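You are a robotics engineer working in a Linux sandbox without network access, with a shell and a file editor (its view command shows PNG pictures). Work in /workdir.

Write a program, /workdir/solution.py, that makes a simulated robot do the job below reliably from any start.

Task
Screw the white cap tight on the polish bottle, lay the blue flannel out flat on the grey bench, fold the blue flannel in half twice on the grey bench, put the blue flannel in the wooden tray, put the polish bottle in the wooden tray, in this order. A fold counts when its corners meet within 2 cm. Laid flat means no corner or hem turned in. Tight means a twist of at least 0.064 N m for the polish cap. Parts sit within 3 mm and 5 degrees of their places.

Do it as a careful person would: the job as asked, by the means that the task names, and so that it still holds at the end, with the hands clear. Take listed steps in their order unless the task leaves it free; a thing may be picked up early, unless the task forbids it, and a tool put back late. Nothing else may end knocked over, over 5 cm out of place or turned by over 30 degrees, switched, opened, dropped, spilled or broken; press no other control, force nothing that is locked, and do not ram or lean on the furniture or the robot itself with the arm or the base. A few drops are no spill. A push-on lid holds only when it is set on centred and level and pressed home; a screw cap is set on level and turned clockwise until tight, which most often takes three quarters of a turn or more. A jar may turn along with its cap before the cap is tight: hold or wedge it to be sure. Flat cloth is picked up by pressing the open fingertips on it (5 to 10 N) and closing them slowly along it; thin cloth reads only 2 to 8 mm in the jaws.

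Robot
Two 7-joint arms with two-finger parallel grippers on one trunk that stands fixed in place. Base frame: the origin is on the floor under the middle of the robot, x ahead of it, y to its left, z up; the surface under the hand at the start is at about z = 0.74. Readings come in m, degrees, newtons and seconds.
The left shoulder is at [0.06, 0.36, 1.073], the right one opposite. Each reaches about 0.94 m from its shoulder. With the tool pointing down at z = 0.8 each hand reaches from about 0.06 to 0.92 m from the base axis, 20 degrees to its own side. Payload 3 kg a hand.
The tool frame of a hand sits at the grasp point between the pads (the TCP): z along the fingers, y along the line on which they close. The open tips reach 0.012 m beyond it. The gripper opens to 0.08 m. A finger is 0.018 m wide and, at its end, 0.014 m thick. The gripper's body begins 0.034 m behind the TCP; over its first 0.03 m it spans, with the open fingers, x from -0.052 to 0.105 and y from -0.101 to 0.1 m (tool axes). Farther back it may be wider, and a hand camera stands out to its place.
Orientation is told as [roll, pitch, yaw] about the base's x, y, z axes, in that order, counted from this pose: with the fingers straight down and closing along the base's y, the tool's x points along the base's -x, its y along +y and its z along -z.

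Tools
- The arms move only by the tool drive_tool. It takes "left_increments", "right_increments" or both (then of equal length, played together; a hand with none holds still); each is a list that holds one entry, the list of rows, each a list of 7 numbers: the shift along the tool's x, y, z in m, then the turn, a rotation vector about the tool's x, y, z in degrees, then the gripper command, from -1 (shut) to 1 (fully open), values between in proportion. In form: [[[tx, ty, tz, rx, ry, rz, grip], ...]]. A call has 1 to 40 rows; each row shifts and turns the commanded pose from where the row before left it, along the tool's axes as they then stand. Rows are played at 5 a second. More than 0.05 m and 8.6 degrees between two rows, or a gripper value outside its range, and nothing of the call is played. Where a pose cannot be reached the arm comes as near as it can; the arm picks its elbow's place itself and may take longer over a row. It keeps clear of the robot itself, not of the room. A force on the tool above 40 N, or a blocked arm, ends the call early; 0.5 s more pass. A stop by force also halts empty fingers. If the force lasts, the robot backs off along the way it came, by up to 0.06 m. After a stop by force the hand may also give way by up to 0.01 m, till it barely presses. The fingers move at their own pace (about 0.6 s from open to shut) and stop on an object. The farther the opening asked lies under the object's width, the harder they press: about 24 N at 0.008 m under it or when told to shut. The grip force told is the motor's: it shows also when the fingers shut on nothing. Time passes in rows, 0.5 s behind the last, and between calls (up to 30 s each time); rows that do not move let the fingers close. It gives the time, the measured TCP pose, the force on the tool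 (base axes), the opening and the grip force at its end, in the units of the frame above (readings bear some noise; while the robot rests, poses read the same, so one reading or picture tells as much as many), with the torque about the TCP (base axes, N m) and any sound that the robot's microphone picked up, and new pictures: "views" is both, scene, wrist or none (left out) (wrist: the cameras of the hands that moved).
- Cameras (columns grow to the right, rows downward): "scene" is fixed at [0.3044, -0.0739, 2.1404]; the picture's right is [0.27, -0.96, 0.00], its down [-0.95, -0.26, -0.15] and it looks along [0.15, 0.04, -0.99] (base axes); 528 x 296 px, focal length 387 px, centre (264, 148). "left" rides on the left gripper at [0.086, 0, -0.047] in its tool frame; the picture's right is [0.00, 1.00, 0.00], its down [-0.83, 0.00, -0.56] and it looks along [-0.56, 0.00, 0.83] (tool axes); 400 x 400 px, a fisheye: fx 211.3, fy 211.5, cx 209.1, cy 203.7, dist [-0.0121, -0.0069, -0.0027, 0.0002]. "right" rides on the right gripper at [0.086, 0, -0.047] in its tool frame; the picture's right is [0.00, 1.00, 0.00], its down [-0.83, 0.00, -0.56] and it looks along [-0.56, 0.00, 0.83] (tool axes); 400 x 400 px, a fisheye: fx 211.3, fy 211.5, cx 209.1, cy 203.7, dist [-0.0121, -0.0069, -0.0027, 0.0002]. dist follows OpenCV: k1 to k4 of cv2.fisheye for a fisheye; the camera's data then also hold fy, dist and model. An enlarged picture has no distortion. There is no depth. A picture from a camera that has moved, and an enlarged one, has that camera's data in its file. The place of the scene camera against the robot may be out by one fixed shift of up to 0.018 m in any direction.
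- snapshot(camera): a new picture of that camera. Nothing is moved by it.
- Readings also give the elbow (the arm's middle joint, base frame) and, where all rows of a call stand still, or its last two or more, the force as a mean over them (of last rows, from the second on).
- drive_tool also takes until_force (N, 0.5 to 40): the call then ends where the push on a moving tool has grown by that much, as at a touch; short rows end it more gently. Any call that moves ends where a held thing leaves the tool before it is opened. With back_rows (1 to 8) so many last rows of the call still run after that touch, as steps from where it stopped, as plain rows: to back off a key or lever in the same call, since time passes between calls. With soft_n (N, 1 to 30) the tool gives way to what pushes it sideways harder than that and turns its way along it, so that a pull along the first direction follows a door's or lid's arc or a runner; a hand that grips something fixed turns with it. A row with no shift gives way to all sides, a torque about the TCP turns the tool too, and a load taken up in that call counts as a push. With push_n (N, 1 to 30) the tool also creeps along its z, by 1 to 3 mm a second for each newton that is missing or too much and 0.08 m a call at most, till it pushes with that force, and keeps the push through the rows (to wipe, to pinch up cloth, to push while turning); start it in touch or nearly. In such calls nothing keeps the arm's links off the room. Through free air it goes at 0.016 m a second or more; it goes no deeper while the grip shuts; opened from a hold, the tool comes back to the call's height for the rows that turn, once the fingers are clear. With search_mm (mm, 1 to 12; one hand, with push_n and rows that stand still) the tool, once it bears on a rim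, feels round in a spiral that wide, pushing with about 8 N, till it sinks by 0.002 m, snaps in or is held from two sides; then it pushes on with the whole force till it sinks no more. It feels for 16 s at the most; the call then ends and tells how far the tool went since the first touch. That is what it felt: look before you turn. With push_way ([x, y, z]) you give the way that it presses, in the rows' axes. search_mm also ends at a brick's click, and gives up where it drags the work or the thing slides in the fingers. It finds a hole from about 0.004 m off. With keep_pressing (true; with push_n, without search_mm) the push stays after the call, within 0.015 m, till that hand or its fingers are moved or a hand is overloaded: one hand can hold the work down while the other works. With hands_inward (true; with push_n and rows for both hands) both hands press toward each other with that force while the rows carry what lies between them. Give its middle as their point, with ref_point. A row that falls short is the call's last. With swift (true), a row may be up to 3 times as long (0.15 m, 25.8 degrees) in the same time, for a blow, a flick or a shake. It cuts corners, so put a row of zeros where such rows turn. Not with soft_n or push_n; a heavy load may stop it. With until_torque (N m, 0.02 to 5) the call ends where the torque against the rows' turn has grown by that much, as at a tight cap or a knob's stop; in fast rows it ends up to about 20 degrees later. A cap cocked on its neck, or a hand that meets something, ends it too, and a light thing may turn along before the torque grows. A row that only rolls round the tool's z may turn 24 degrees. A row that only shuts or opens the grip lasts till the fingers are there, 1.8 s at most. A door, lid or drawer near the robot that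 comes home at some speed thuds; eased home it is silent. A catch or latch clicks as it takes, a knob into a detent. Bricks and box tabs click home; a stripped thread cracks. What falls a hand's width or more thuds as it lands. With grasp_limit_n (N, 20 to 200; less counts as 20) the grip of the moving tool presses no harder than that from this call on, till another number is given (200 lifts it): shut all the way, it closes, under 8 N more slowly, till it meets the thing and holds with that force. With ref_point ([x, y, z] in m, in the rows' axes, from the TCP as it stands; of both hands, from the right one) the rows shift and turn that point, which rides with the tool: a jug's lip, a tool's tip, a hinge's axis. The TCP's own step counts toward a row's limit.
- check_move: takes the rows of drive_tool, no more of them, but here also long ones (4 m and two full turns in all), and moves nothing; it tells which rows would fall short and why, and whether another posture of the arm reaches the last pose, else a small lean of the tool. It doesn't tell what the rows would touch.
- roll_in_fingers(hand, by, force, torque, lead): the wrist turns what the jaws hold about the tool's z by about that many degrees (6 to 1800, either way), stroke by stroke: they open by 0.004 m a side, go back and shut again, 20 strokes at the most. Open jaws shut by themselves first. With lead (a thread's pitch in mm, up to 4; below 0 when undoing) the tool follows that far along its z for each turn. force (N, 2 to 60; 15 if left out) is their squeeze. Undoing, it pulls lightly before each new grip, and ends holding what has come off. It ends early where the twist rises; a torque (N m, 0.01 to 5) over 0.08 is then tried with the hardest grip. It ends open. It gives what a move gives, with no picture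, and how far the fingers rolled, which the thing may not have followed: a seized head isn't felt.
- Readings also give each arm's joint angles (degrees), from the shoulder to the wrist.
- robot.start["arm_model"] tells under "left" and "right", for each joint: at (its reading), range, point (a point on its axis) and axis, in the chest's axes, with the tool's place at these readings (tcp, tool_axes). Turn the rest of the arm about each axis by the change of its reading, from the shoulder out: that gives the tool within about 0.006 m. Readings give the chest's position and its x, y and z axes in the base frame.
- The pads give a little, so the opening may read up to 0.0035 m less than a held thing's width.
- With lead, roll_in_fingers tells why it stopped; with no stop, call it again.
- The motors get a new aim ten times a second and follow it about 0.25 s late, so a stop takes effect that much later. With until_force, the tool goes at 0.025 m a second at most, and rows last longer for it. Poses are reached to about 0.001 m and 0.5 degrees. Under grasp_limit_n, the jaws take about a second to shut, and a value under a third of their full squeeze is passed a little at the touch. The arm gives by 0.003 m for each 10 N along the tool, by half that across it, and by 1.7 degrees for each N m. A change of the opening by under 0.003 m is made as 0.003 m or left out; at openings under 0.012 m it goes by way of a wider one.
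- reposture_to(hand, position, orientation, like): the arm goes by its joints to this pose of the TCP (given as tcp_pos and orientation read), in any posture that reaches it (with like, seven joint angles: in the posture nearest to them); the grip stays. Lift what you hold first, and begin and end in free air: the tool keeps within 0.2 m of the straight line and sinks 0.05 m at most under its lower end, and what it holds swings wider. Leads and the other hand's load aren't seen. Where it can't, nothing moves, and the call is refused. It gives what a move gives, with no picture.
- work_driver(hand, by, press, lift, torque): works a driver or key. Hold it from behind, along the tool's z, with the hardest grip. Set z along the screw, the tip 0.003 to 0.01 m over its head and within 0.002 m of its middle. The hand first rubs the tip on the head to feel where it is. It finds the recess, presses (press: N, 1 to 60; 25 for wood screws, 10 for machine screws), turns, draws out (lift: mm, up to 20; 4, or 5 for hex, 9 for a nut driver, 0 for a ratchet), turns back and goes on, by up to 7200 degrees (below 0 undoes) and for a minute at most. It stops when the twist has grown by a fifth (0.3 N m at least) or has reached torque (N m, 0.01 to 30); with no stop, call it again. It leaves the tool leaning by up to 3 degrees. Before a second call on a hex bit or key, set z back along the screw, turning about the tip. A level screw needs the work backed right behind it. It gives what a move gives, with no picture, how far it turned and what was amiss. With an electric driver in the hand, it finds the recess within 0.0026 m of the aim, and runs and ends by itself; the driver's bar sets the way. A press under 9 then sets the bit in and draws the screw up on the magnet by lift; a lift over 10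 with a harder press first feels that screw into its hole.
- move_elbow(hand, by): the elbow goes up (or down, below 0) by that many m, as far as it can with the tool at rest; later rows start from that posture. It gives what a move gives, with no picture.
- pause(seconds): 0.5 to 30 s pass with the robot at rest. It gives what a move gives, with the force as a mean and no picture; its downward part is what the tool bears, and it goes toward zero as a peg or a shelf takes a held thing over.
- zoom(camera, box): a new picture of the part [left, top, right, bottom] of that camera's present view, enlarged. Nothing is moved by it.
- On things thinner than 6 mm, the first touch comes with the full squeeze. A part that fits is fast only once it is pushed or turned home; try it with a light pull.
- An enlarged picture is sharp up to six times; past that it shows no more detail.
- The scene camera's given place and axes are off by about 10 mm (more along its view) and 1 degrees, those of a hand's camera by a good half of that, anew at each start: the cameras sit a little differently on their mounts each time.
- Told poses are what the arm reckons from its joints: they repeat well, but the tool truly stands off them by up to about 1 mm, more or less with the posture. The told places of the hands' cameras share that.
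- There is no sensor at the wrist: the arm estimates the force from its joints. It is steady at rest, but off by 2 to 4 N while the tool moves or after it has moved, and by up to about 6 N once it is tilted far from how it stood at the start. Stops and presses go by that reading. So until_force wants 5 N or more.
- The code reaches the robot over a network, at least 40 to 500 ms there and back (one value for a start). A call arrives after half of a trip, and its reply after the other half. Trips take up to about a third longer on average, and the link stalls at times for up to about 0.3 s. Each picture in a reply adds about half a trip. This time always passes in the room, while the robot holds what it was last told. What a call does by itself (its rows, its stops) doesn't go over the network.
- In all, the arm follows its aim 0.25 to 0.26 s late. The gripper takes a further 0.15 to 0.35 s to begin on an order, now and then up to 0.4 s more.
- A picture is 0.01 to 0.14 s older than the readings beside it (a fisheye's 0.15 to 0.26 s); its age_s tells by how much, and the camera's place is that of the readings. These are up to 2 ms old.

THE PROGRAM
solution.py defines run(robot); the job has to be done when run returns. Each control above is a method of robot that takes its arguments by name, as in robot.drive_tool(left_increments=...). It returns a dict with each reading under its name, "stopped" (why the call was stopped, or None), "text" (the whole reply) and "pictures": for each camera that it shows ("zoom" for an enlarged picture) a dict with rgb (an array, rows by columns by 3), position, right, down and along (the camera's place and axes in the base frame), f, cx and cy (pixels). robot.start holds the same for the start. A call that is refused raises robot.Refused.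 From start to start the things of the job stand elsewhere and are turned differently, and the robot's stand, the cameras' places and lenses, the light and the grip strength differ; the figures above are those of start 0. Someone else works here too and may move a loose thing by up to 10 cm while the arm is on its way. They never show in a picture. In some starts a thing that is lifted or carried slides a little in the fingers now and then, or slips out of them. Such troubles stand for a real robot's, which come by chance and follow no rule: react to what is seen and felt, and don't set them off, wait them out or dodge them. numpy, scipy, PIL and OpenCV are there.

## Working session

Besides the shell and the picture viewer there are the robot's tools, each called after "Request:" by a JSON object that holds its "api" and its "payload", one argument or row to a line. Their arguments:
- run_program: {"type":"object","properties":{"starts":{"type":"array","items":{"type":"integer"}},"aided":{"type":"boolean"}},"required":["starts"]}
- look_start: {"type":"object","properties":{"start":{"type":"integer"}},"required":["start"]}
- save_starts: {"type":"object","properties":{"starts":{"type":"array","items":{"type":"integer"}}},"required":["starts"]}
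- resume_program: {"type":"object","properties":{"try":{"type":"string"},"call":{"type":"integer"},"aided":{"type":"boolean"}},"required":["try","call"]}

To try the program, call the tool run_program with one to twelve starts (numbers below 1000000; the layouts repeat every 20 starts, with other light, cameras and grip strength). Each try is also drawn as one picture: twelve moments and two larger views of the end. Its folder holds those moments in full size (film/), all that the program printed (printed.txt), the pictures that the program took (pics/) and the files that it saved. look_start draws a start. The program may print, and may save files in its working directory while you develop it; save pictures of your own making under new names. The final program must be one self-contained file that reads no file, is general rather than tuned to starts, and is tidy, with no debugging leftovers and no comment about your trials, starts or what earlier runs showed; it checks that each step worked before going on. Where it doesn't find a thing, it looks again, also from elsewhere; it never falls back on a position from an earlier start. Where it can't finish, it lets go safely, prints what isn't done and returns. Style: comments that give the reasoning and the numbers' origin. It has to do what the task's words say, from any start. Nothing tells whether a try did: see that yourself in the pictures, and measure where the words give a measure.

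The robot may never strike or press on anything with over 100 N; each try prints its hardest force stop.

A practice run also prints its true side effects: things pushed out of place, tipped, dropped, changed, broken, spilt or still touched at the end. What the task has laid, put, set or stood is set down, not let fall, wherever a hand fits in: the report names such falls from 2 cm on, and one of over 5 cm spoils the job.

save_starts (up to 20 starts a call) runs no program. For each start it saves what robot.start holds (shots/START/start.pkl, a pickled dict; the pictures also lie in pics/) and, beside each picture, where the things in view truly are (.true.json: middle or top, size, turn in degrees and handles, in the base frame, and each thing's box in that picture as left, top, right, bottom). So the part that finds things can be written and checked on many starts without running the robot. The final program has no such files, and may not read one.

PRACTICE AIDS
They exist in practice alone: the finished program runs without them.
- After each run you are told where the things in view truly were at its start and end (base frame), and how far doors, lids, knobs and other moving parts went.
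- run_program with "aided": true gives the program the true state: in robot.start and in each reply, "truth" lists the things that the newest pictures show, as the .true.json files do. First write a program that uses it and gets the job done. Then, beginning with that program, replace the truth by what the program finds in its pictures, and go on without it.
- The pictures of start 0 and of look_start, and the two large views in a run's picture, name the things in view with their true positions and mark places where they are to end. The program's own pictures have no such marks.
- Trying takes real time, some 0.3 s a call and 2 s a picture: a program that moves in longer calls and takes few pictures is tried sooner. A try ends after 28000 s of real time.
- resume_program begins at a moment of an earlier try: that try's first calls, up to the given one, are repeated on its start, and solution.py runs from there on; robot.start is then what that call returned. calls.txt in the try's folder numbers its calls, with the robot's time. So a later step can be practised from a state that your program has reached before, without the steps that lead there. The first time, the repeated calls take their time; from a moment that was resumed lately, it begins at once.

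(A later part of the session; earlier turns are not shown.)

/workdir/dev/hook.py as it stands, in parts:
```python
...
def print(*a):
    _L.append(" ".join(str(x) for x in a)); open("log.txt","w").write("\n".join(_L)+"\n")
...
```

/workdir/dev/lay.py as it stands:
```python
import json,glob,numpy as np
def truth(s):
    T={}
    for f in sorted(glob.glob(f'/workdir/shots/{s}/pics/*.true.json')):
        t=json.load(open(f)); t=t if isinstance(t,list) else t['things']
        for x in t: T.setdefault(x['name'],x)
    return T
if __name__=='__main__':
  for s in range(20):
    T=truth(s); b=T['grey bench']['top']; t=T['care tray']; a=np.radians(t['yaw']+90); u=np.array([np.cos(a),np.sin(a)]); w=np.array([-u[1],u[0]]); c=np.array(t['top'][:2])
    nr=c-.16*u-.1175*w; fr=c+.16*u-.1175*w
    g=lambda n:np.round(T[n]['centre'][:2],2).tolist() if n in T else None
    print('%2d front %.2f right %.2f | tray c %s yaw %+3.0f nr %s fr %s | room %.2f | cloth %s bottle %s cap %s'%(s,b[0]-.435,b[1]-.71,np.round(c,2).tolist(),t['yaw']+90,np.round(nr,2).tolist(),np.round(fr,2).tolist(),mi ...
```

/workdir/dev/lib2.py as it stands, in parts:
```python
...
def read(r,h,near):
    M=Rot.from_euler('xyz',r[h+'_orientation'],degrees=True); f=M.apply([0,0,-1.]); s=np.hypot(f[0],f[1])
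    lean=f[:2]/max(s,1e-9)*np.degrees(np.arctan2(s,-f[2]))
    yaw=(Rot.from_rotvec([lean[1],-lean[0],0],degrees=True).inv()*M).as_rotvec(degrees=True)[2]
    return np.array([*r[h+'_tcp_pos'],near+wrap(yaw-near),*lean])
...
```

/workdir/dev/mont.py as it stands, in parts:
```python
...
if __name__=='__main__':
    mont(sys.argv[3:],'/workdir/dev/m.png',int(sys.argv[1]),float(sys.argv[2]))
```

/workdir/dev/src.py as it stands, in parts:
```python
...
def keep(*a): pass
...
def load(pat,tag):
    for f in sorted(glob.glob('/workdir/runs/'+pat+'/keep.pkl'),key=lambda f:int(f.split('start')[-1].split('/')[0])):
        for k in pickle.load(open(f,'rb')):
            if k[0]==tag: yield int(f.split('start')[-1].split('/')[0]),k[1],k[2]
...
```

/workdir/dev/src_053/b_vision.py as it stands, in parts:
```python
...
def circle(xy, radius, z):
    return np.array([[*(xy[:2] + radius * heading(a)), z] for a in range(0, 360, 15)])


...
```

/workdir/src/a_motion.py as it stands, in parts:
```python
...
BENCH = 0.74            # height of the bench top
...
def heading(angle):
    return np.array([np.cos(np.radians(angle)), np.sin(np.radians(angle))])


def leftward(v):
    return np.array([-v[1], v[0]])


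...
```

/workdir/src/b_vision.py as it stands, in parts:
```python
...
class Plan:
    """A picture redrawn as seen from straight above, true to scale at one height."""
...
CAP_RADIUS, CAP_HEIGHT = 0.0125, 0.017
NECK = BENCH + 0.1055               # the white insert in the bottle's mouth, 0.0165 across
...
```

```bash
cd /workdir && for s in 965 966 968; do echo == $s; grep -v "^S " runs/060_start$s/log.txt | cut -c1-175 | sed -n '7,48p'; done
```

```text
== 965
7 park:205 t14+2.9(3) r[0.398, -0.551, 0.999][0, 0, 0] w80.0 F[0, 1, 2]  
8 survey:643 t16+2.3(3) l[0.643, 0.152, 1.116][0, 0, 0] w80.0 F[-1, 1, 1]  
cal {'left': [-5.4, -2.5, -4.2, 2.8, -2.1, -1.1], 'right': [1.2, 3.6, 5.1, 0.4, 1.5, -1.9]} {'left': array([ 0.02099323, -0.06910491], dtype=float32), 'right': array([ 0.01578
9 park:205 t20+3.5(3) l[0.379, 0.419, 1.0][0, 0, 0] w80.0 F[1, 0, -1]  
10 take_cap:1287 t21+1.3(1) r[0.398, -0.55, 0.999][0, 0, 0] w46.0 F[-1, 0, 1]  
11 home_in:1243 t26+4.2(4) r[0.41, 0.012, 0.88][0, 0, 47] w46.0 F[0, 0, 3]  
12 home_in:1244 t30+4.7(5) r[0.406, 0.013, 0.801][0, 0, 47] w46.0 F[2, -2, 1]  
13 take_cap:1293 t31+1.0(1) r[0.407, 0.01, 0.781][0, 0, 47] w46.0 F[1, -1, 4]  
14 take_cap:1294 t33+1.8(2) r[0.406, 0.009, 0.755][0, 0, 47] w46.0 F[0, 1, 2]  
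15 take_cap:1295 t34+1.3(1) r[0.406, 0.009, 0.755][0, 0, 47] w24.0 F[0, 1, 2]  
16 take_cap:1297 t36+1.7(3) r[0.406, 0.01, 0.891][0, 0, 47] w24.0 F[1, -1, 1]  
17 set_cap:1312 t38+2.2(3) r[0.405, 0.01, 0.89][0, 0, -165] w24.0 F[1, 0, 2]  
18 home_in:1246 t41+2.5(6) r[0.397, 0.236, 0.889][0, 0, -104] w24.0 F[-1, 0, 2]  
19 set_cap:1322 t42+1.5(2) r[0.402, 0.237, 0.866][0, 0, -105] w24.0 F[0, 0, 2]  
20 set_cap:1323 t44+2.2(3) r[0.402, 0.237, 0.858][0, 0, -105] w24.0 F[-2, -1, 1] stopped in row 7 (right hand): the force on the tool changed by as much as was asked; the comm
T set cap [0.4, 0.233, 0.852] 0 bot [0.4, 0.237, 0.792] 0 rel 177.0
21 set_cap:1326 t62+17.2(31) r[0.4, 0.238, 0.858][0, 0, -103] w23.9 F[3, 0, 12]  the right tool went since the first touch: [-0.0017, -0.0003, -0.0004]
T searched cap [0.399, 0.234, 0.852] 3 bot [0.4, 0.238, 0.792] 1 rel 177.0
22 turn_cap:1339 t66+4.9(10) r[0.399, 0.239, 0.849][1, 0, -35] w23.9 F[-1, 0, 13]  
T turned cap [0.402, 0.237, 0.843] 2 bot [0.401, 0.239, 0.793] 2 rel 276.0
23 release:1264 t68+1.0(2) r[0.399, 0.238, 0.849][0, 0, -35] w23.9 F[0, 0, 7]  
24 release:1265 t69+1.7(3) r[0.399, 0.238, 0.849][0, 0, -35] w39.8 F[1, -1, 2]  
25 turn_cap:1335 t73+3.7(3) r[0.398, 0.237, 0.846][0, 0, -104] w39.8 F[1, -2, 2]  
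26 turn_cap:1336 t74+1.4(2) r[0.399, 0.239, 0.848][0, 0, -105] w24.5 F[1, -2, 3]  
27 turn_cap:1339 t79+4.6(8) r[0.401, 0.24, 0.846][0, 0, -15] w24.4 F[0, -2, 13]  
T turned cap [0.4, 0.24, 0.84] 0 bot [0.4, 0.24, 0.792] 0 rel 6.0
28 release:1264 t80+1.1(2) r[0.401, 0.24, 0.846][0, 0, -15] w24.4 F[1, 0, 6]  
29 release:1265 t82+1.6(2) r[0.401, 0.24, 0.846][0, 0, -15] w40.4 F[0, 0, 2]  
30 turn_cap:1335 t85+3.5(3) r[0.399, 0.239, 0.843][0, 0, -104] w40.4 F[-1, 0, 1]  
31 turn_cap:1336 t87+1.8(2) r[0.401, 0.24, 0.848][0, 0, -105] w24.2 F[-1, 1, 1]  
32 turn_cap:1339 t90+3.5(6) r[0.403, 0.242, 0.845][0, -1, 105] w24.2 F[0, -2, 18]  
T turned cap [0.402, 0.244, 0.84] 0 bot [0.402, 0.245, 0.792] 0 rel 289.0
33 release:1264 t91+1.0(2) r[0.402, 0.242, 0.845][0, -1, 105] w24.2 F[1, 1, 11]  
34 release:1265 t93+1.7(2) r[0.402, 0.242, 0.844][0, -1, 105] w40.3 F[0, -1, 1]  
35 turn_cap:1335 t95+2.2(2) r[0.4, 0.241, 0.841][0, 0, -104] w40.7 F[1, 0, 9]  
36 turn_cap:1336 t97+1.5(2) r[0.403, 0.241, 0.845][0, 0, -105] w22.6 F[2, 0, 4]  
37 turn_cap:1339 t100+3.4(5) r[0.406, 0.244, 0.842][0, 0, -139] w0.0 F[0, 0, 2] stopped in row 14 (right hand): the force on the tool passed its limit at 40 N (the readings ar
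T turned cap [0.389, 0.23, 0.84] 0 bot [0.389, 0.23, 0.792] 0 rel 289.0
38 release:1264 t101+1.0(1) r[0.407, 0.244, 0.843][0, 1, -139] w0.0 F[0, 0, 2]  
39 release:1265 t102+1.3(1) r[0.407, 0.244, 0.843][0, 1, -139] w40.0 F[0, 0, 2]  
40 cap_height:1349 t104+2.0(2) r[0.407, 0.245, 0.875][0, 0, -139] w0.0 F[1, -1, 0]  
41 cap_height:1350 t108+3.3(3) r[0.407, 0.244, 0.851][0, 0, -139] w0.0 F[2, 0, 2]  
== 966
7 park:205 t13+2.4(2) l[0.381, 0.421, 0.998][-1, 0, 0] w80.0 F[0, -2, 0]  
8 survey:643 t15+2.0(3) r[0.528, -0.06, 1.114][0, 0, 0] w80.0 F[0, -1, 0]  
cal {'left': [2.1, 5.3, -7.0, 1.4, -1.4, -3.4], 'right': [-4.3, -3.6, -2.0, -2.4, -1.3, 3.6]} {'left': array([ 0.00284481, -0.04375029], dtype=float32), 'right': array([ 0.013
9 take_cap:1287 t18+2.5(2) r[0.528, -0.06, 1.115][0, 0, 0] w46.0 F[0, -1, 0]  
10 home_in:1243 t20+2.6(3) r[0.301, 0.136, 0.881][0, 0, 64] w46.0 F[0, -2, 0]  
11 home_in:1244 t24+3.9(4) r[0.302, 0.135, 0.802][0, 0, 64] w46.0 F[0, -1, 2]  
12 take_cap:1293 t25+0.9(1) r[0.296, 0.136, 0.78][0, 0, 64] w46.0 F[0, 0, 0]  
13 take_cap:1294 t27+1.7(2) r[0.295, 0.136, 0.755][0, 0, 64] w46.0 F[-1, 0, 1]  
14 take_cap:1295 t28+1.7(2) r[0.295, 0.136, 0.755][0, 0, 64] w24.0 F[-1, 0, 1]  
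15 take_cap:1297 t30+1.6(2) r[0.294, 0.135, 0.891][0, 0, 64] w24.0 F[-1, -1, -2]  
16 set_cap:1312 t32+2.4(4) r[0.294, 0.135, 0.891][0, 0, -146] w24.0 F[0, 2, 0]  
17 home_in:1246 t35+2.6(5) r[0.39, -0.246, 0.892][0, 0, -146] w24.0 F[1, 0, 1]  
18 set_cap:1322 t37+1.6(2) r[0.39, -0.245, 0.865][0, 0, -146] w24.0 F[0, 0, 2]  
19 set_cap:1323 t38+1.6(2) r[0.39, -0.245, 0.859][0, 0, -146] w24.0 F[0, 0, 1] stopped in row 5 (right hand): the force on the tool changed by as much as was asked; the comman
T set cap [0.39, -0.245, 0.853] 0 bot [0.388, -0.249, 0.792] 0 rel 154.0
20 set_cap:1326 t55+17.0(26) r[0.389, -0.244, 0.859][0, 0, -146] w23.8 F[1, -2, 6]  the right tool went since the first touch: [-0.0013, 0.0011, 0.0]
T searched cap [0.389, -0.244, 0.853] 2 bot [0.388, -0.249, 0.792] 0 rel 157.0
21 turn_cap:1339 t60+4.7(9) r[0.389, -0.243, 0.857][0, 0, -76] w23.8 F[-2, 1, 10]  
T turned cap [0.389, -0.243, 0.852] 5 bot [0.388, -0.228, 0.792] 0 rel 339.0
22 release:1264 t61+1.0(2) r[0.388, -0.243, 0.858][0, 0, -76] w23.8 F[1, 0, 0]  
23 release:1265 t62+1.0(3) r[0.388, -0.243, 0.858][0, 0, -76] w39.8 F[1, 0, -1]  
24 turn_cap:1335 t66+3.5(4) r[0.388, -0.243, 0.857][0, 0, -146] w39.8 F[0, -1, 0]  
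25 turn_cap:1336 t67+1.3(1) r[0.393, -0.241, 0.858][0, 1, -146] w0.0 F[1, -1, 0] stopped in row 2 (right hand): the force on the tool passed its limit at 40 N (the readings ar
# trouble stopped in row 2 (right hand): the force on the tool passed its limit at 40 N (the readings are from after the stop); the commanded pose is now the measured one
T trouble cap [0.361, -0.361, 0.753] 90 bot [0.389, -0.228, 0.792] 1 rel 72.0
26 let_go:1363 t68+0.8(1) l[0.381, 0.421, 0.999][0, 0, 0] w80.0 F[0, -1, 0]  
27 let_go:1363 t68+0.7(1) r[0.393, -0.24, 0.9][0, 1, -146] w0.0 F[1, 0, -1]  
28 park:205 t74+6.0(4) r[0.401, -0.551, 0.999][0, 0, 0] w0.0 F[1, 1, 0]  
29 close:1373 t76+1.2(1) l[0.381, 0.421, 0.999][0, 0, 0] w40.0 F[0, -2, 0]  
30 home_in:1246 t79+3.9(4) l[0.389, -0.244, 0.893][0, 0, 44] w40.0 F[-1, 0, 0]  
31 survey:643 t82+2.2(3) l[0.414, -0.243, 1.04][0, 0, 0] w40.0 F[-1, 0, 0]  
32 take_cap:1287 t83+1.4(1) l[0.414, -0.243, 1.04][0, 0, 0] w46.0 F[-1, 0, 0]  
33 home_in:1243 t90+6.7(6) l[0.365, -0.362, 0.88][0, 0, 109] w46.0 F[-1, -1, 1]  
34 home_in:1244 t94+3.9(5) l[0.366, -0.363, 0.803][0, 0, 110] w46.0 F[-1, -2, 2]  
35 survey:643 t96+2.1(4) l[0.368, -0.36, 0.9][0, 0, 141] w46.0 F[-1, -1, 1]  left hand out of reach, approached as far as the arm can: row 7 (row 7: the arm would meet the oth
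# trouble a pose was out of reach
T trouble cap [0.361, -0.361, 0.753] 90 bot [0.389, -0.229, 0.792] 0 rel 72.0
36 let_go:1363 t96+0.8(1) l[0.368, -0.36, 0.9][0, 0, 141] w46.0 F[-1, -1, 1]  
37 let_go:1363 t97+0.7(1) r[0.401, -0.55, 0.999][0, 0, 0] w0.0 F[0, 0, -1]  
38 survey:643 t98+1.0(3) l[0.368, -0.36, 0.9][0, 0, 141] w46.0 F[-1, -1, 1]  left hand out of reach, approached as far as the arm can: row 2 (row 2: the arm would meet the oth
# trouble a pose was out of reach
T trouble cap [0.361, -0.361, 0.753] 90 bot [0.389, -0.229, 0.792] 0 rel 72.0
== 968
7 park:205 t14+2.8(3) r[0.399, -0.55, 1.0][0, 0, 0] w80.0 F[-1, 2, -2]  
8 survey:643 t16+1.9(3) l[0.632, 0.263, 1.115][0, 0, 0] w80.0 F[-1, -1, 1]  
cal {'left': [1.8, 4.0, 0.4, -3.1, 0.4, 0.5], 'right': [2.1, 5.0, 6.7, -3.7, 2.1, 0.2]} {'left': array([-0.00970769, -0.01670623], dtype=float32), 'right': array([ 0.00370455,
9 park:205 t19+3.6(3) l[0.38, 0.42, 0.999][0, 0, 0] w80.0 F[0, -1, 0]  
10 survey:643 t24+4.6(6) r[0.427, 0.232, 1.042][0, 0, 0] w80.0 F[-1, 0, 0]  
11 survey:643 t25+1.4(2) r[0.415, 0.255, 1.039][0, 0, 0] w80.0 F[1, 2, 0] stopped in row 3 (left hand): the force on the tool passed its limit at 40 N (the readings are from a
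# trouble stopped in row 3 (left hand): the force on the tool passed its limit at 40 N (the readings are from after the stop); the commanded pose is now the measured one
T trouble cap [0.438, 0.05, 0.748] 0 bot [0.403, 0.234, 0.792] 0 rel 196.0
12 let_go:1363 t26+0.8(1) l[0.38, 0.42, 0.999][0, 0, 0] w80.0 F[-3, -1, 0]  
13 let_go:1363 t27+0.7(1) r[0.415, 0.255, 1.039][0, 0, 0] w80.0 F[1, 3, 0]  
14 survey:643 t28+1.2(2) r[0.428, 0.231, 1.04][0, 0, 0] w80.0 F[1, 0, 0]  
15 survey:643 t30+1.4(2) r[0.413, 0.262, 1.04][0, 0, -1] w80.0 F[2, 0, -2]  
16 survey:643 t32+2.2(3) r[0.412, 0.063, 1.04][0, 0, 1] w80.0 F[-1, 2, 0]  
17 park:205 t36+3.9(3) r[0.4, -0.55, 1.001][0, 0, 1] w80.0 F[-1, 1, -2]  
18 survey:643 t37+1.4(2) l[0.411, 0.463, 1.04][0, 0, 0] w80.0 F[-1, 1, 0]  
19 survey:643 t42+4.6(5) l[0.412, -0.088, 1.04][0, 0, 0] w80.0 F[-1, 1, -1]  
20 park:205 t45+3.4(3) l[0.378, 0.419, 0.998][0, 0, 0] w80.0 F[0, -1, 0]  
21 survey:643 t48+3.5(4) r[0.511, -0.081, 1.116][0, 0, 1] w80.0 F[2, 3, -2]  
23 slide:1042 t53+4.8(4) r[0.49, -0.06, 0.88][0, 0, 160] w80.0 F[0, 0, -1]  
24 press:725 t55+1.3(4) r[0.49, -0.061, 0.77][0, 0, 160] w80.0 F[1, 3, 1]  
25 press:726 t57+2.3(7) r[0.491, -0.06, 0.758][0, 0, 160] w80.0 F[-1, 2, -1] stopped in row 8 (right hand): the force on the tool changed by as much as was asked; the commande
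26 slide:1049 t60+2.6(9) r[0.49, -0.14, 0.757][0, 0, 160] w79.8 F[1, 4, 4]  
27 slide:1050 t61+1.2(3) r[0.489, -0.142, 0.878][0, 0, 160] w80.0 F[-2, 2, -4]  
28 survey:643 t66+4.9(5) r[0.428, 0.231, 1.04][0, 0, 0] w80.0 F[0, 2, 1]  
29 take_cap:1287 t67+1.4(1) r[0.428, 0.231, 1.04][0, 0, 0] w46.0 F[1, 1, 1]  
30 home_in:1243 t69+2.0(2) r[0.44, 0.05, 0.879][0, 0, 47] w46.0 F[0, 2, -2]  
31 home_in:1244 t73+3.9(4) r[0.439, 0.051, 0.803][0, 0, 47] w46.0 F[-1, 2, 0]  
32 take_cap:1293 t74+0.9(1) r[0.438, 0.049, 0.78][0, 0, 47] w46.0 F[-2, 1, -1]  
33 take_cap:1294 t75+1.6(1) r[0.438, 0.049, 0.755][0, 0, 47] w46.0 F[2, 1, -2]  
34 take_cap:1295 t77+1.6(2) r[0.438, 0.049, 0.755][0, 0, 47] w23.7 F[2, 1, -2]  
35 take_cap:1297 t79+1.6(3) r[0.438, 0.049, 0.89][0, 0, 47] w23.7 F[0, 3, -2]  
36 set_cap:1312 t81+2.2(4) r[0.438, 0.05, 0.891][0, 0, -166] w23.7 F[0, 3, -1]  
37 home_in:1246 t83+2.4(5) r[0.4, 0.231, 0.889][0, 0, -105] w23.7 F[0, 2, -2]  
38 set_cap:1322 t85+1.4(2) r[0.401, 0.236, 0.865][0, 0, -105] w23.7 F[0, 3, -1]  
39 set_cap:1323 t86+1.9(3) r[0.401, 0.236, 0.859][0, 0, -105] w23.7 F[0, 3, -1] stopped in row 6 (right hand): the force on the tool changed by as much as was asked; the comma
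T set cap [0.401, 0.235, 0.853] 0 bot [0.403, 0.234, 0.792] 0 rel 45.0
40 set_cap:1326 t104+17.1(34) r[0.401, 0.234, 0.859][0, 1, -106] w23.7 F[-1, 1, 6]  the right tool went since the first touch: [0.0002, -0.0026, 0.0004]
T searched cap [0.401, 0.233, 0.853] 1 bot [0.404, 0.233, 0.792] 2 rel 45.0
41 turn_cap:1339 t108+4.8(11) r[0.401, 0.235, 0.859][0, 0, -35] w23.7 F[-2, 0, 11]  
T turned cap [0.402, 0.234, 0.852] 1 bot [0.4, 0.244, 0.792] 0 rel 196.0
42 release:1264 t109+1.0(2) r[0.401, 0.234, 0.859][0, 0, -35] w23.7 F[0, 2, 7]  
43 release:1265 t111+1.6(2) r[0.401, 0.234, 0.859][0, 0, -35] w39.6 F[0, 0, 0]  
```

```bash
cd /workdir && cat dev/src.py; cat dev/t15.py | head -30; cat > dev/t20.py <<'E'
import sys,glob,pickle
sys.path.insert(0,'dev')
from src import *
for d in sorted(glob.glob('runs/060_*')):
    out=[]
    for tag,th,T in pickle.load(open(d+'/keep.pkl','rb')):
        if tag!='home' or th[3] is None: continue
        pic,white,q,xy=th
        name='polish cap' if q[2]<0.83 else 'polish bottle'
        e=(np.array(T[name]['centre'][:2])-xy)*1000
        f=heading(q[3]); out.append('%s%s(%.1f,%.1f)'%(name[7],'' ,e@f,e@leftward(f)))
    print(d[-3:],' '.join(out))
E
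python3 dev/t20.py; grep -h "^T set" runs/060_*/log.txt
```

```text
import glob
for f in sorted(glob.glob('/workdir/src/*.py')): exec(open(f).read())
def keep(*a): pass
import pickle,sys; sys.path.insert(0,'/workdir/dev'); from mont import mont
def load(pat,tag):
    for f in sorted(glob.glob('/workdir/runs/'+pat+'/keep.pkl'),key=lambda f:int(f.split('start')[-1].split('/')[0])):
        for k in pickle.load(open(f,'rb')):
            if k[0]==tag: yield int(f.split('start')[-1].split('/')[0]),k[1],k[2]
def top(plan): return np.ascontiguousarray(np.clip(plan.rgb,0,255).astype('u1')[:,:,::-1].transpose(1,0,2)[::-1,::-1])
exec(open('/workdir/dev/src.py').read())
def feats(picture,white,xy):
    def level(r,z):
        px=project(picture,circle(xy,r,z)).astype('f4')[None]
        return np.median(cv2.remap(picture['rgb'],px[...,0],px[...,1],cv2.INTER_LINEAR)[0].mean(1))
    return level(0.005,BENCH+CAP_HEIGHT),level(0.03,BENCH),np.median(picture['rgb'][100:300,100:300])
for s,th,T in load('030*','over'):
    pics,white=th; front=T['grey bench']['top'][0]-.435; cap=np.array(T['polish cap']['centre'][:2]) if 'polish cap' in T else np.array([.44,.05]); ty=T['care tray']['top'][1]
    print(s,'front %.2f'%front,[round(1000*(front_edge(pics[h],white[h])-front)) for h in HANDS],end=' ')
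    for h in HANDS:
        for xy in find_caps(pics[h],white[h],(front+0.14,ty-0.02),0.33):
            d,sr,m=feats(pics[h],white[h],xy); e=np.linalg.norm(xy-cap)
            print('|',h[0],'OK%d'%(1000*e) if e<0.02 else 'dx%.2f dy%.2f'%(xy[0]-front,xy[1]-ty),'%.2f %.2f'%(d/sr,d/m),end='')
    print()
for s,th,T in load('030*','cap'):
    p,w,q=th; cap=np.array(T['polish cap']['centre'][:2])
    print(s,round(q[2],2),'moved %d'%(1000*np.linalg.norm(cap-q[:2])),[(np.round(1000*(xy-cap),1).tolist(),'%.2f %.2f'%(lambda d,sr,m:(d/sr,d/m))(*feats(p,w,xy))) for xy in find_caps(p,w,q[:2],0.06)])
960 c(0.4,2.1) b(-0.4,0.6) b(0.3,0.2) b(-0.9,0.4)
961 c(-0.5,0.8) b(0.3,-1.1)
962 c(3.4,1.0) b(1.1,0.0) b(2.4,1.0)
963 c(0.4,-0.1) b(0.8,-0.5)
965 c(5.1,-0.3) b(0.0,-1.4)
966 c(0.4,-0.0) b(3.9,2.3)
968 c(0.5,0.3) b(0.8,2.9)
969 c(0.1,0.0) b(1.2,0.7)
971 c(0.8,1.0) b(-0.2,0.2) b(0.4,1.1)
972 c(-0.5,-0.5) b(-0.2,1.3)
973 c(-0.2,-0.1) b(-0.6,-0.5) b(-1.0,0.6)
976 c(0.8,1.2)
T set cap [0.394, -0.175, 0.844] 0 bot [0.394, -0.175, 0.792] 0 rel 11.0
T set cap [0.409, 0.143, 0.844] 0 bot [0.409, 0.142, 0.792] 0 rel 242.0
T set cap [0.518, -0.014, 0.852] 0 bot [0.516, -0.016, 0.792] 0 rel 137.0
T set cap [0.439, 0.303, 0.844] 0 bot [0.439, 0.303, 0.792] 0 rel 184.0
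T set cap [0.4, 0.233, 0.852] 0 bot [0.4, 0.237, 0.792] 0 rel 177.0
T set cap [0.39, -0.245, 0.853] 0 bot [0.388, -0.249, 0.792] 0 rel 154.0
T set cap [0.401, 0.235, 0.853] 0 bot [0.403, 0.234, 0.792] 0 rel 45.0
T set cap [0.487, 0.131, 0.844] 0 bot [0.487, 0.131, 0.792] 0 rel 271.0
T set cap [0.546, -0.061, 0.852] 0 bot [0.545, -0.062, 0.792] 0 rel 115.0
T set cap [0.501, 0.052, 0.852] 0 bot [0.501, 0.05, 0.792] 0 rel 148.0
T set cap [0.458, 0.247, 0.844] 0 bot [0.458, 0.247, 0.792] 0 rel 171.0
```

```bash
cd /workdir && cat dev/mont.py; cat > dev/t21.py <<'E'
exec(open('/workdir/dev/src.py').read())
ims=[]
for s,th,T in load('060_*','home'):
    pic,white,q,xy=th
    if xy is None: continue
    cap=q[2]<0.83
    name='polish cap' if cap else 'polish bottle'
    if not cap and sum(1 for i in ims if i[0]==s)>=2: continue
    z=BENCH+CAP_HEIGHT if cap else NECK
    t=np.array(T[name]['centre'][:2])
    p=Plan([pic],t,0.025,z,0.00025)
    im=np.ascontiguousarray(np.clip(p.rgb,0,255).astype('u1')[:,:,::-1])
    c=((xy-p.origin)/p.grain).astype(int)
    cv2.circle(im,tuple(c.tolist()),int((CAP_RADIUS if cap else 0.0082)/p.grain),(0,0,255),1)
    cv2.circle(im,(100,100),2,(0,255,0),-1)
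    cv2.putText(im,str(s),(2,14),0,0.5,(0,255,255),1)
    ims.append((s,im))
ims=[i for _,i in ims]
while len(ims)%6: ims.append(0*ims[0])
cv2.imwrite('dev/m.png',np.vstack([np.hstack(ims[i:i+6]) for i in range(0,len(ims),6)]))
E
python3 dev/t21.py
```

```text
import sys, cv2, numpy as np, os
def mont(files,out,cols=3,scale=1.0,labels=None):
    ims=[cv2.imread(f) if isinstance(f,str) else f for f in files]
    ims=[cv2.resize(i,None,fx=scale,fy=scale,interpolation=cv2.INTER_AREA if scale<1 else cv2.INTER_CUBIC) for i in ims]
    H=max(i.shape[0] for i in ims);W=max(i.shape[1] for i in ims)
    rows=(len(ims)+cols-1)//cols
    o=np.zeros((rows*H,cols*W,3),np.uint8)
    for k,i in enumerate(ims):
        r,c=divmod(k,cols); o[r*H:r*H+i.shape[0],c*W:c*W+i.shape[1]]=i
        l=labels[k] if labels else (os.path.basename(files[k])[:-4] if isinstance(files[k],str) else str(k))
        cv2.putText(o,l,(c*W+3,r*H+14),0,0.45,(0,255,255),1)
    cv2.imwrite(out,o)
if __name__=='__main__':
    mont(sys.argv[3:],'/workdir/dev/m.png',int(sys.argv[1]),float(sys.argv[2]))
```

View /workdir/dev/m.png

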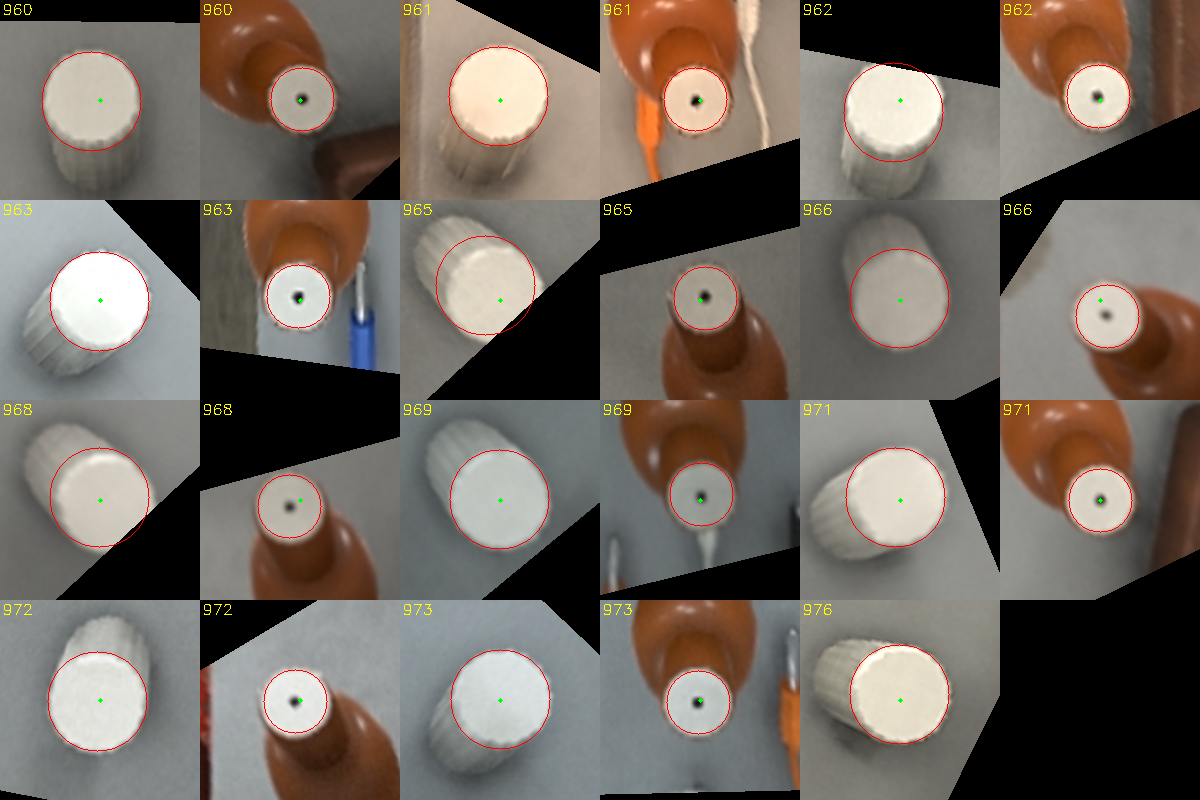

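```bash
cd /workdir && python3 dev/lay.py; for s in 965 972 976; do echo == $s; grep -v "^S " runs/060_start$s/log.txt | grep -E "trouble|FAILED|stopped|height|reach" | cut -c1-190 | head -14; done
```

```text
 0 front 0.31 right -0.59 | tray c [0.64, -0.01] yaw -12 nr [0.46, -0.1] fr [0.77, -0.16] | room 0.43 | cloth [0.52, -0.34] bottle [0.39, -0.17] cap [0.39, -0.02]
 1 front 0.31 right -0.59 | tray c [0.62, 0.02] yaw  +2 nr [0.46, -0.1] fr [0.78, -0.09] | room 0.49 | cloth [0.58, -0.37] bottle [0.41, 0.14] cap [0.32, -0.17]
 2 front 0.36 right -0.54 | tray c [0.75, 0.08] yaw  -1 nr [0.59, -0.03] fr [0.91, -0.04] | room 0.50 | cloth [0.63, -0.33] bottle [0.52, -0.02] cap [0.5, 0.06]
 3 front 0.41 right -0.49 | tray c [0.71, 0.1] yaw  +3 nr [0.56, -0.02] fr [0.88, -0.0] | room 0.47 | cloth [0.63, -0.26] bottle [0.44, 0.3] cap [0.46, -0.03]
 4 front 0.31 right -0.59 | tray c [0.62, -0.02] yaw  +3 nr [0.46, -0.14] fr [0.78, -0.13] | room 0.45 | cloth [0.53, -0.34] bottle [0.37, -0.09] cap [0.37, -0.02]
 5 front 0.26 right -0.44 | tray c [0.63, 0.15] yaw  +0 nr [0.47, 0.04] fr [0.79, 0.04] | room 0.48 | cloth [0.51, -0.22] bottle [0.4, 0.24] cap [0.41, 0.01]
 6 front 0.26 right -0.64 | tray c [0.51, -0.06] yaw  +6 nr [0.36, -0.2] fr [0.68, -0.16] | room 0.45 | cloth [0.45, -0.41] bottle [0.39, -0.25] cap [0.3, 0.14]
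 7 front 0.31 right -0.59 | tray c [0.72, 0.01] yaw +11 nr [0.58, -0.13] fr [0.9, -0.07] | room 0.46 | cloth [0.6, -0.4] bottle [0.48, -0.01] cap [0.36, 0.11]
 8 front 0.26 right -0.34 | tray c [0.62, 0.26] yaw  +2 nr [0.46, 0.14] fr [0.78, 0.15] | room 0.48 | cloth [0.47, -0.08] bottle [0.4, 0.23] cap [0.44, 0.05]
 9 front 0.36 right -0.54 | tray c [0.72, 0.03] yaw  -2 nr [0.56, -0.08] fr [0.88, -0.09] | room 0.45 | cloth [0.57, -0.32] bottle [0.49, 0.13] cap [0.48, 0.04]
10 front 0.26 right -0.64 | tray c [0.54, -0.04] yaw  -3 nr [0.38, -0.15] fr [0.7, -0.17] | room 0.48 | cloth [0.53, -0.47] bottle [0.32, 0.03] cap [0.32, -0.07]
11 front 0.41 right -0.49 | tray c [0.77, 0.11] yaw +11 nr [0.63, -0.04] fr [0.95, 0.02] | room 0.45 | cloth [0.63, -0.28] bottle [0.55, -0.06] cap [0.5, 0.18]
12 front 0.41 right -0.59 | tray c [0.75, 0.01] yaw  +5 nr [0.6, -0.12] fr [0.92, -0.09] | room 0.47 | cloth [0.68, -0.38] bottle [0.5, 0.05] cap [0.53, -0.1]
13 front 0.41 right -0.49 | tray c [0.72, 0.08] yaw  +5 nr [0.57, -0.05] fr [0.89, -0.02] | room 0.44 | cloth [0.61, -0.26] bottle [0.46, 0.25] cap [0.44, -0.03]
14 front 0.26 right -0.54 | tray c [0.56, 0.05] yaw  +8 nr [0.42, -0.09] fr [0.73, -0.04] | room 0.45 | cloth [0.54, -0.29] bottle [0.34, -0.01] cap [0.35, 0.17]
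15 front 0.26 right -0.44 | tray c [0.61, 0.14] yaw  -7 nr [0.44, 0.04] fr [0.75, -0.0] | room 0.44 | cloth [0.48, -0.21] bottle [0.3, -0.01] cap [0.37, 0.25]
16 front 0.41 right -0.69 | tray c [0.7, -0.09] yaw  -2 nr [0.54, -0.2] fr [0.86, -0.22] | room 0.48 | cloth [0.71, -0.46] bottle [0.49, 0.03] cap [0.46, -0.16]
17 front 0.26 right -0.64 | tray c [0.63, -0.03] yaw  -1 nr [0.47, -0.14] fr [0.79, -0.15] | room 0.50 | cloth [0.5, -0.39] bottle [0.34, 0.04] cap [0.37, -0.28]
18 front 0.36 right -0.54 | tray c [0.73, 0.03] yaw  -1 nr [0.57, -0.08] fr [0.89, -0.09] | room 0.46 | cloth [0.66, -0.28] bottle [0.49, 0.03] cap [0.47, 0.16]
19 front 0.36 right -0.59 | tray c [0.62, -0.02] yaw  -1 nr [0.46, -0.13] fr [0.78, -0.14] | room 0.45 | cloth [0.68, -0.34] bottle [0.44, -0.21] cap [0.43, 0.15]
== 965
20 set_cap:1323 t44+2.2(3) r[0.402, 0.237, 0.858][0, 0, -105] w24.0 F[-2, -1, 1] stopped in row 7 (right hand): the force on the tool changed by as much as was asked; the commanded pose now 
37 turn_cap:1339 t100+3.4(5) r[0.406, 0.244, 0.842][0, 0, -139] w0.0 F[0, 0, 2] stopped in row 14 (right hand): the force on the tool passed its limit at 40 N (the readings are from after th
40 cap_height:1349 t104+2.0(2) r[0.407, 0.245, 0.875][0, 0, -139] w0.0 F[1, -1, 0]  
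41 cap_height:1350 t108+3.3(3) r[0.407, 0.244, 0.851][0, 0, -139] w0.0 F[2, 0, 2]  
# cap height -0.009299999999999975
42 cap_height:1353 t109+1.5(1) r[0.406, 0.245, 0.875][0, 0, -139] w40.0 F[2, 0, 2]  
45 survey:643 t115+3.0(4) r[0.413, 0.24, 0.927][-1, 2, -175] w40.0 F[1, -1, 3] stopped in row 12 (right hand): the force on the tool passed its limit at 40 N (the readings are from after th 
# trouble stopped in row 12 (right hand): the force on the tool passed its limit at 40 N (the readings are from after the stop); the commanded pose is now the measured one
T trouble cap [0.389, 0.23, 0.84] 0 bot [0.389, 0.23, 0.792] 0 rel 289.0
48 survey:643 t122+4.9(5) r[0.422, 0.242, 1.02][0, -2, 31] w40.0 F[0, -1, 1] stopped in row 22 (right hand): the force on the tool passed its limit at 40 N (the readings are from after th 
# trouble stopped in row 22 (right hand): the force on the tool passed its limit at 40 N (the readings are from after the stop); the commanded pose is now the measured one
T trouble cap [0.389, 0.23, 0.84] 0 bot [0.389, 0.23, 0.792] 0 rel 289.0
51 survey:643 t125+1.7(2) r[0.43, 0.242, 1.035][1, -1, 10] w40.0 F[1, -2, 1] stopped in row 6 (right hand): the force on the tool passed its limit at 40 N (the readings are from after the 
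# trouble stopped in row 6 (right hand): the force on the tool passed its limit at 40 N (the readings are from after the stop) (hand on the other arm); the commanded pose is now the measured
== 972
20 set_cap:1323 t40+1.6(3) r[0.5, 0.051, 0.859][0, 0, -122] w24.3 F[1, 1, -2] stopped in row 5 (right hand): the force on the tool changed by as much as was asked; the commanded pose now l 
# trouble the jaws do not hold what they should
T trouble cap [0.457, 0.003, 0.748] 180 bot [0.521, 0.063, 0.792] 0 rel 30.0
42 press:726 t106+2.7(8) r[0.682, -0.34, 0.754][0, 0, 123] w79.8 F[0, 1, -1] stopped in row 11 (right hand): the force on the tool changed by as much as was asked; the commanded pose now  
56 press:726 t138+2.9(6) r[0.684, -0.406, 0.754][0, 0, 117] w79.8 F[2, -1, -1] stopped in row 12 (right hand): the force on the tool changed by as much as was asked; the commanded pose now  
70 press:726 t169+2.7(7) r[0.689, -0.447, 0.754][0, 0, 112] w79.8 F[1, 0, -1] stopped in row 11 (right hand): the force on the tool changed by as much as was asked; the commanded pose now  
# trouble the cap is not to be seen
T trouble cap [0.457, 0.003, 0.748] 180 bot [0.521, 0.062, 0.792] 0 rel 30.0
86 press:726 t200+2.9(6) r[0.689, -0.446, 0.754][0, 0, 112] w79.8 F[1, 1, 0] stopped in row 12 (right hand): the force on the tool changed by as much as was asked; the commanded pose now  
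100 press:726 t230+2.8(7) r[0.688, -0.448, 0.754][0, 0, 112] w79.8 F[0, 0, -1] stopped in row 11 (right hand): the force on the tool changed by as much as was asked; the commanded pose now  
114 press:726 t260+2.8(7) r[0.688, -0.449, 0.754][0, 0, 111] w79.8 F[3, -1, 0] stopped in row 11 (right hand): the force on the tool changed by as much as was asked; the commanded pose now  
# trouble the cap is not to be seen
T trouble cap [0.457, 0.003, 0.748] 180 bot [0.521, 0.062, 0.792] 0 rel 30.0
130 press:726 t292+2.7(7) r[0.687, -0.451, 0.754][0, 0, 112] w79.8 F[1, 1, 0] stopped in row 10 (right hand): the force on the tool changed by as much as was asked; the commanded pose now  
== 976
19 set_cap:1312 t38+1.3(2) r[0.463, -0.166, 0.89][0, 0, 89] w0.0 F[-1, 1, 0] stopped in row 4 (right hand): the held thing left the tool; the commanded pose is now the measured one heard: th
# trouble stopped in row 4 (right hand): the held thing left the tool; the commanded pose is now the measured one
T trouble cap [0.435, -0.203, 0.748] 180 bot [0.49, 0.028, 0.792] 0 rel 124.0
33 press:726 t67+2.6(8) r[0.764, -0.403, 0.754][0, 0, 8] w79.8 F[0, -1, 3] stopped in row 10 (right hand): the force on the tool changed by as much as was asked; the commanded pose now  
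47 press:726 t102+2.7(8) r[0.746, -0.489, 0.754][0, 0, 68] w79.8 F[-1, 0, 1] stopped in row 11 (right hand): the force on the tool changed by as much as was asked; the commanded pose now  
61 press:726 t134+2.4(9) r[0.728, -0.546, 0.76][0, 0, 86] w79.8 F[-1, 1, 2] stopped in row 9 (right hand): the force on the tool changed by as much as was asked; the commanded pose now l 
# trouble the cap is not to be seen
T trouble cap [0.435, -0.203, 0.748] 180 bot [0.49, 0.028, 0.792] 0 rel 124.0
77 press:726 t167+2.1(7) r[0.728, -0.55, 0.76][0, 0, 89] w79.8 F[-2, 0, 2] stopped in row 8 (right hand): the force on the tool changed by as much as was asked; the commanded pose now l 
# trouble the cap is not where it was
T trouble cap [0.435, -0.203, 0.748] 180 bot [0.49, 0.028, 0.792] 0 rel 124.0
# trouble the cap is not where it was
T trouble cap [0.435, -0.203, 0.748] 180 bot [0.49, 0.028, 0.792] 0 rel 124.0
# trouble the cap is not where it was
```

View /workdir/start0/pics/000_scene.png

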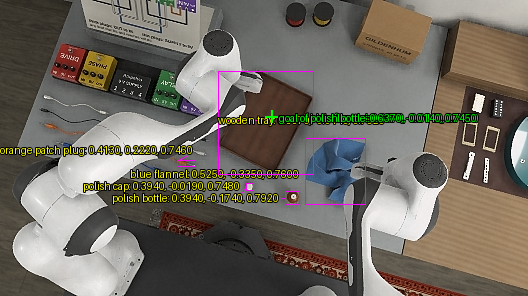

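```bash
cd /workdir && grep -l "take_cap" runs/*/log.txt | wc -l; grep -H "held thing left" runs/*/log.txt | sed -e 's/stopped in row//' | awk '{print $1,$2,$3,$4,$5,$6,$7,$8,$9,$10}' | cut -c6-150 | head -40; grep -h -A12 "held thing left" runs/060_start976/calls.txt | head -3 | cut -c1-300; ls runs/060_start976 | grep -v jpg
```

```text
12
013_start14/log.txt:drag t 12.8 sim 1.0 real 5 l [0.43, -0.087,
015_start49/log.txt:pinch t 11.9 sim 4.1 real 21 l [0.531, -0.227,
015_start89/log.txt:drag t 11.2 sim 1.0 real 6 l [0.477, -0.11,
025_start74/log.txt:125 pinch2:669 t404+3.7(23) l[0.529, -0.128, 0.754][1, 0, -104] w6.6 F[0,
029_start74/log.txt:65 sscoop:711 t174+1.2(5) l[0.646, -0.144, 0.778][0, 0, -94] w0.0 F[1,
029_start74/log.txt:FAILED 2 (left hand): the held thing left the tool;
030_start0/log.txt:43 run:708 t109+2.2(4) l[0.394, -0.17, 0.831][0, 0, 47] w40.0 F[2,
030_start0/log.txt:FAILED 3 (left hand): the held thing left the tool;
030_start19/log.txt:17 run:700 t34+1.9(3) r[0.427, 0.15, 0.889][0, 0, 69] w0.0 F[1,
030_start19/log.txt:FAILED 7 (right hand): the held thing left the tool;
033_start249/log.txt:165 hang_and_lay:811 t315+1.5(6) r[0.34, -0.404, 1.13][7, -7, 44] w0.0 F[0,
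033_start249/log.txt:184 pinch:709 t358+1.0(3) r[0.708, -0.153, 0.779][0, 0, -142] w0.0 F[-1,
033_start249/log.txt:FAILED 1 (right hand): the held thing left the tool;
033_start378/log.txt:78 hang_and_lay:811 t149+2.0(6) r[0.34, -0.417, 1.13][7, -7, 44] w2.5 F[0,
033_start378/log.txt:106 pinch:709 t204+0.9(4) l[0.452, -0.317, 0.773][0, 0, -173] w0.0 F[0,
033_start378/log.txt:FAILED 1 (left hand): the held thing left the tool;
034_start626/log.txt:88 hang_and_lay:831 t178+0.8(4) r[0.25, -0.489, 1.13][-7, -7, 135] w3.8 F[-2,
040_start749/log.txt:61 stroke:704 t138+5.6(18) l[0.606, -0.131, 0.754][0, 0, -96] w3.0 F[-2,
040_start785/log.txt:70 stroke:704 t178+10.7(36) r[0.504, -0.178, 0.756][0, 0, -96] w8.1 F[-2,
040_start803/log.txt:75 stroke:704 t192+7.1(24) r[0.581, -0.228, 0.755][0, 0, -95] w8.7 F[0,
048_start290/log.txt:7 carry:961 t199+1.7(11) l[0.434, -0.23, 0.806][0, -14, -94] w1.7 F[1,
048_start290/log.txt:FAILED 5 (left hand): the held thing left the tool;
060_start961/log.txt:96 gather:1001 t215+5.6(16) l[0.567, -0.144, 0.754][0, 0, -97] w4.2 F[-1,
060_start971/log.txt:235 pinch:744 t460+0.7(2) r[0.581, -0.377, 0.775][0, 0, -51] w0.5 F[0,
060_start976/log.txt:19 set_cap:1312 t38+1.3(2) r[0.463, -0.166, 0.89][0, 0, 89] w0.0 F[-1,
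060_start976/log.txt:# trouble 4 (right hand): the held thing left the
calls.txt
film
film.png
keep.pkl
log.txt
pics
printed.txt
solution.py
```

```bash
cd /workdir && for s in 960 973; do grep -v "^S " runs/060_start$s/log.txt | sed -n '/# outside/,$p' | cut -c1-170 | head -16; done; python3 dev/st.py '060_start971' '.' '.' | cut -c1-220 | head -50
```

```text
# outside -0.022894993426211874
149 survey:643 t346+1.3(2) r[0.654, -0.014, 1.114][0, 0, 0] w35.7 F[2, 2, 0]  
150 park:205 t350+4.4(5) r[0.403, -0.55, 0.999][0, 0, 0] w35.7 F[2, 0, 1]  
151 move:1404 t351+1.1(2) l[0.38, 0.42, 0.999][0, 0, -85] w70.0 F[-1, 2, -1]  
152 home_in:1246 t354+2.4(4) l[0.404, 0.104, 0.893][0, 0, -27] w70.0 F[-2, 2, 0]  
153 move:1409 t354+0.8(1) l[0.406, 0.103, 0.873][0, 0, -27] w70.0 F[-1, 1, 1]  
154 move:1410 t357+2.8(3) l[0.406, 0.104, 0.819][0, 0, -27] w70.0 F[-1, 1, 2]  
155 move:1411 t359+1.8(4) l[0.406, 0.104, 0.819][0, 0, -27] w40.6 F[-1, 1, 2]  
156 move:1414 t364+5.2(11) l[0.755, 0.011, 0.844][0, 0, -27] w40.6 F[-1, 1, -1]  
157 move:1416 t367+2.4(5) l[0.754, 0.012, 0.824][0, 0, -27] w40.6 F[-2, 2, 0] stopped in row 9 (left hand): the force on the tool changed by as much as was asked; the com
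158 release:1264 t368+0.9(2) l[0.754, 0.012, 0.824][0, 0, -27] w40.6 F[-3, 2, 1]  
159 release:1265 t369+1.2(2) l[0.754, 0.012, 0.824][0, 0, -27] w69.6 F[-3, 2, 1]  
160 move:1418 t370+1.2(3) l[0.754, 0.011, 0.893][0, 0, -27] w69.6 F[0, 2, -1]  
T moved cap [0.753, 0.011, 0.845] 0 bot [0.753, 0.011, 0.797] 0 rel 191.0
161 survey:643 t372+2.0(3) l[0.755, 0.024, 1.04][0, 0, 0] w69.6 F[-1, 1, 0]  
162 move:1404 t373+0.9(1) l[0.755, 0.024, 1.04][0, 0, 0] w69.6 F[-1, 2, 0]  
# outside -0.004437439308887611
234 park:205 t508+4.9(4) r[0.401, -0.549, 1.001][0, 0, 0] w35.7 F[1, 0, 0]  
235 survey:643 t511+3.6(4) l[0.74, 0.081, 1.115][0, 0, 0] w79.8 F[-1, 1, 0]  
236 move:1404 t512+1.0(1) l[0.74, 0.082, 1.115][0, 0, 0] w69.7 F[-1, 1, 0]  
237 home_in:1246 t515+2.6(3) l[0.466, 0.244, 0.894][0, 0, -16] w69.7 F[-1, -1, 0]  
238 move:1409 t516+0.9(1) l[0.467, 0.244, 0.873][0, 0, -16] w69.7 F[-2, 0, 1]  
239 move:1410 t518+2.7(2) l[0.467, 0.243, 0.819][0, 0, -16] w69.7 F[0, 0, 2]  
240 move:1411 t520+1.7(2) l[0.467, 0.243, 0.819][0, 0, -16] w40.9 F[0, 0, 2]  
241 move:1414 t525+5.2(7) l[0.826, 0.14, 0.844][0, 0, -16] w40.9 F[-2, 1, -1]  
242 move:1416 t528+2.3(3) l[0.826, 0.14, 0.824][0, 0, -16] w40.9 F[-1, 0, 1] stopped in row 9 (left hand): the force on the tool changed by as much as was asked; the comm
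243 release:1264 t529+1.0(1) l[0.826, 0.14, 0.824][0, 0, -16] w40.9 F[-1, 0, 0]  
244 release:1265 t530+1.2(1) l[0.826, 0.14, 0.825][0, 0, -16] w69.9 F[-1, 0, 0]  
245 move:1418 t531+1.2(2) l[0.826, 0.14, 0.892][0, -1, -16] w69.9 F[-1, 0, -1]  
T moved cap [0.825, 0.141, 0.845] 0 bot [0.825, 0.141, 0.797] 0 rel 351.0
246 survey:643 t533+2.0(3) l[0.803, 0.154, 1.04][0, 0, 0] w69.9 F[-1, 0, 0]  
247 move:1404 t534+1.0(1) l[0.803, 0.154, 1.04][0, 0, 0] w69.9 F[-1, 0, 0]  
== 060_start971
  # cap height 0.000500000000000056
 look    0.24 top64 z1,2,46,1 (-75,-141) (19,-168) (90,-133) at (608,-183) MAX 171 w79.9
  # sheet [0.293, 0.104, 0.03] [0.096, 0.02, 0.033, 0.078] [139.0, 139.0, 163.0, 148.0] [[0.599, -0.475], [0.578, -0.402], [0.776, -0.246], [0.57, -0.069]]
 look    0.54 top39 z1,2,1,1 0-3 (106,-308) 1-2 (-6,-387) w34.0
  # sheet [0.187, 0.349, 0.018] [0.036, 0.007, 0.01, 0.017] [108.0, 112.0, 172.0, 160.0] [[0.582, -0.072], [0.608, -0.459], [0.801, -0.435], [0.763, -0.119]]
 look    0.72 top34 z9,1,1,20 sides 243 338 215 305 w34.0
  # sheet [0.264, 0.336, 0.008] [0.0, 0.007, 0.023, 0.006] [111.0, 96.0, 147.0, 152.0] [[0.505, -0.114], [0.449, -0.455], [0.728, -0.478], [0.751, -0.153]]
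  # trouble the flannel is not in both hands
 look    0.29 top62 z1,-44,3,31 0-3 (-42,-11) 1-2 (-137,66) w40.2
  # sheet [0.234, 0.153, 0.019] [0.037, 0.045, 0.005, 0.024] [172.0, 172.0, 91.0, 160.0] [[0.474, -0.021], [0.355, -0.116], [0.523, -0.275], [0.649, -0.18]]
 look    0.58 top31 z1,18,5,13 0-3 (-158,276) 1-2 (185,322) w34.0
  # sheet [0.225, 0.335, 0.034] [0.084, 0.0, 0.041, 0.001] [131.0, 107.0, 131.0, 174.0] [[0.692, 0.013], [0.499, -0.403], [0.757, -0.535], [0.748, -0.179]]
 look    0.57 top31 z1,19,1,13 0-3 (-154,276) 1-2 (168,313) w0.0
  # sheet [0.222, 0.332, 0.028] [0.065, 0.009, 0.046, 0.0] [156.0, 117.0, 134.0, 171.0] [[0.679, -0.005], [0.51, -0.396], [0.763, -0.532], [0.755, -0.169]]
 look    0.59 top31 z1,12,2,13 0-3 (-155,267) 1-2 (182,307) w79.7
  # sheet [0.234, 0.329, 0.033] [0.069, 0.008, 0.045, 0.002] [119.0, 109.0, 121.0, 172.0] [[0.74, -0.011], [0.551, -0.397], [0.824, -0.528], [0.815, -0.192]]
 look    0.61 top26 z1,13,2,13 0-3 (-232,217) 1-2 (82,349) w33.8
  # sheet [0.231, 0.342, 0.031] [0.063, 0.008, 0.049, 0.004] [109.0, 106.0, 147.0, 170.0] [[0.582, 0.004], [0.537, -0.406], [0.844, -0.444], [0.714, -0.105]]
  FAILED the flannel is not laid flat
```

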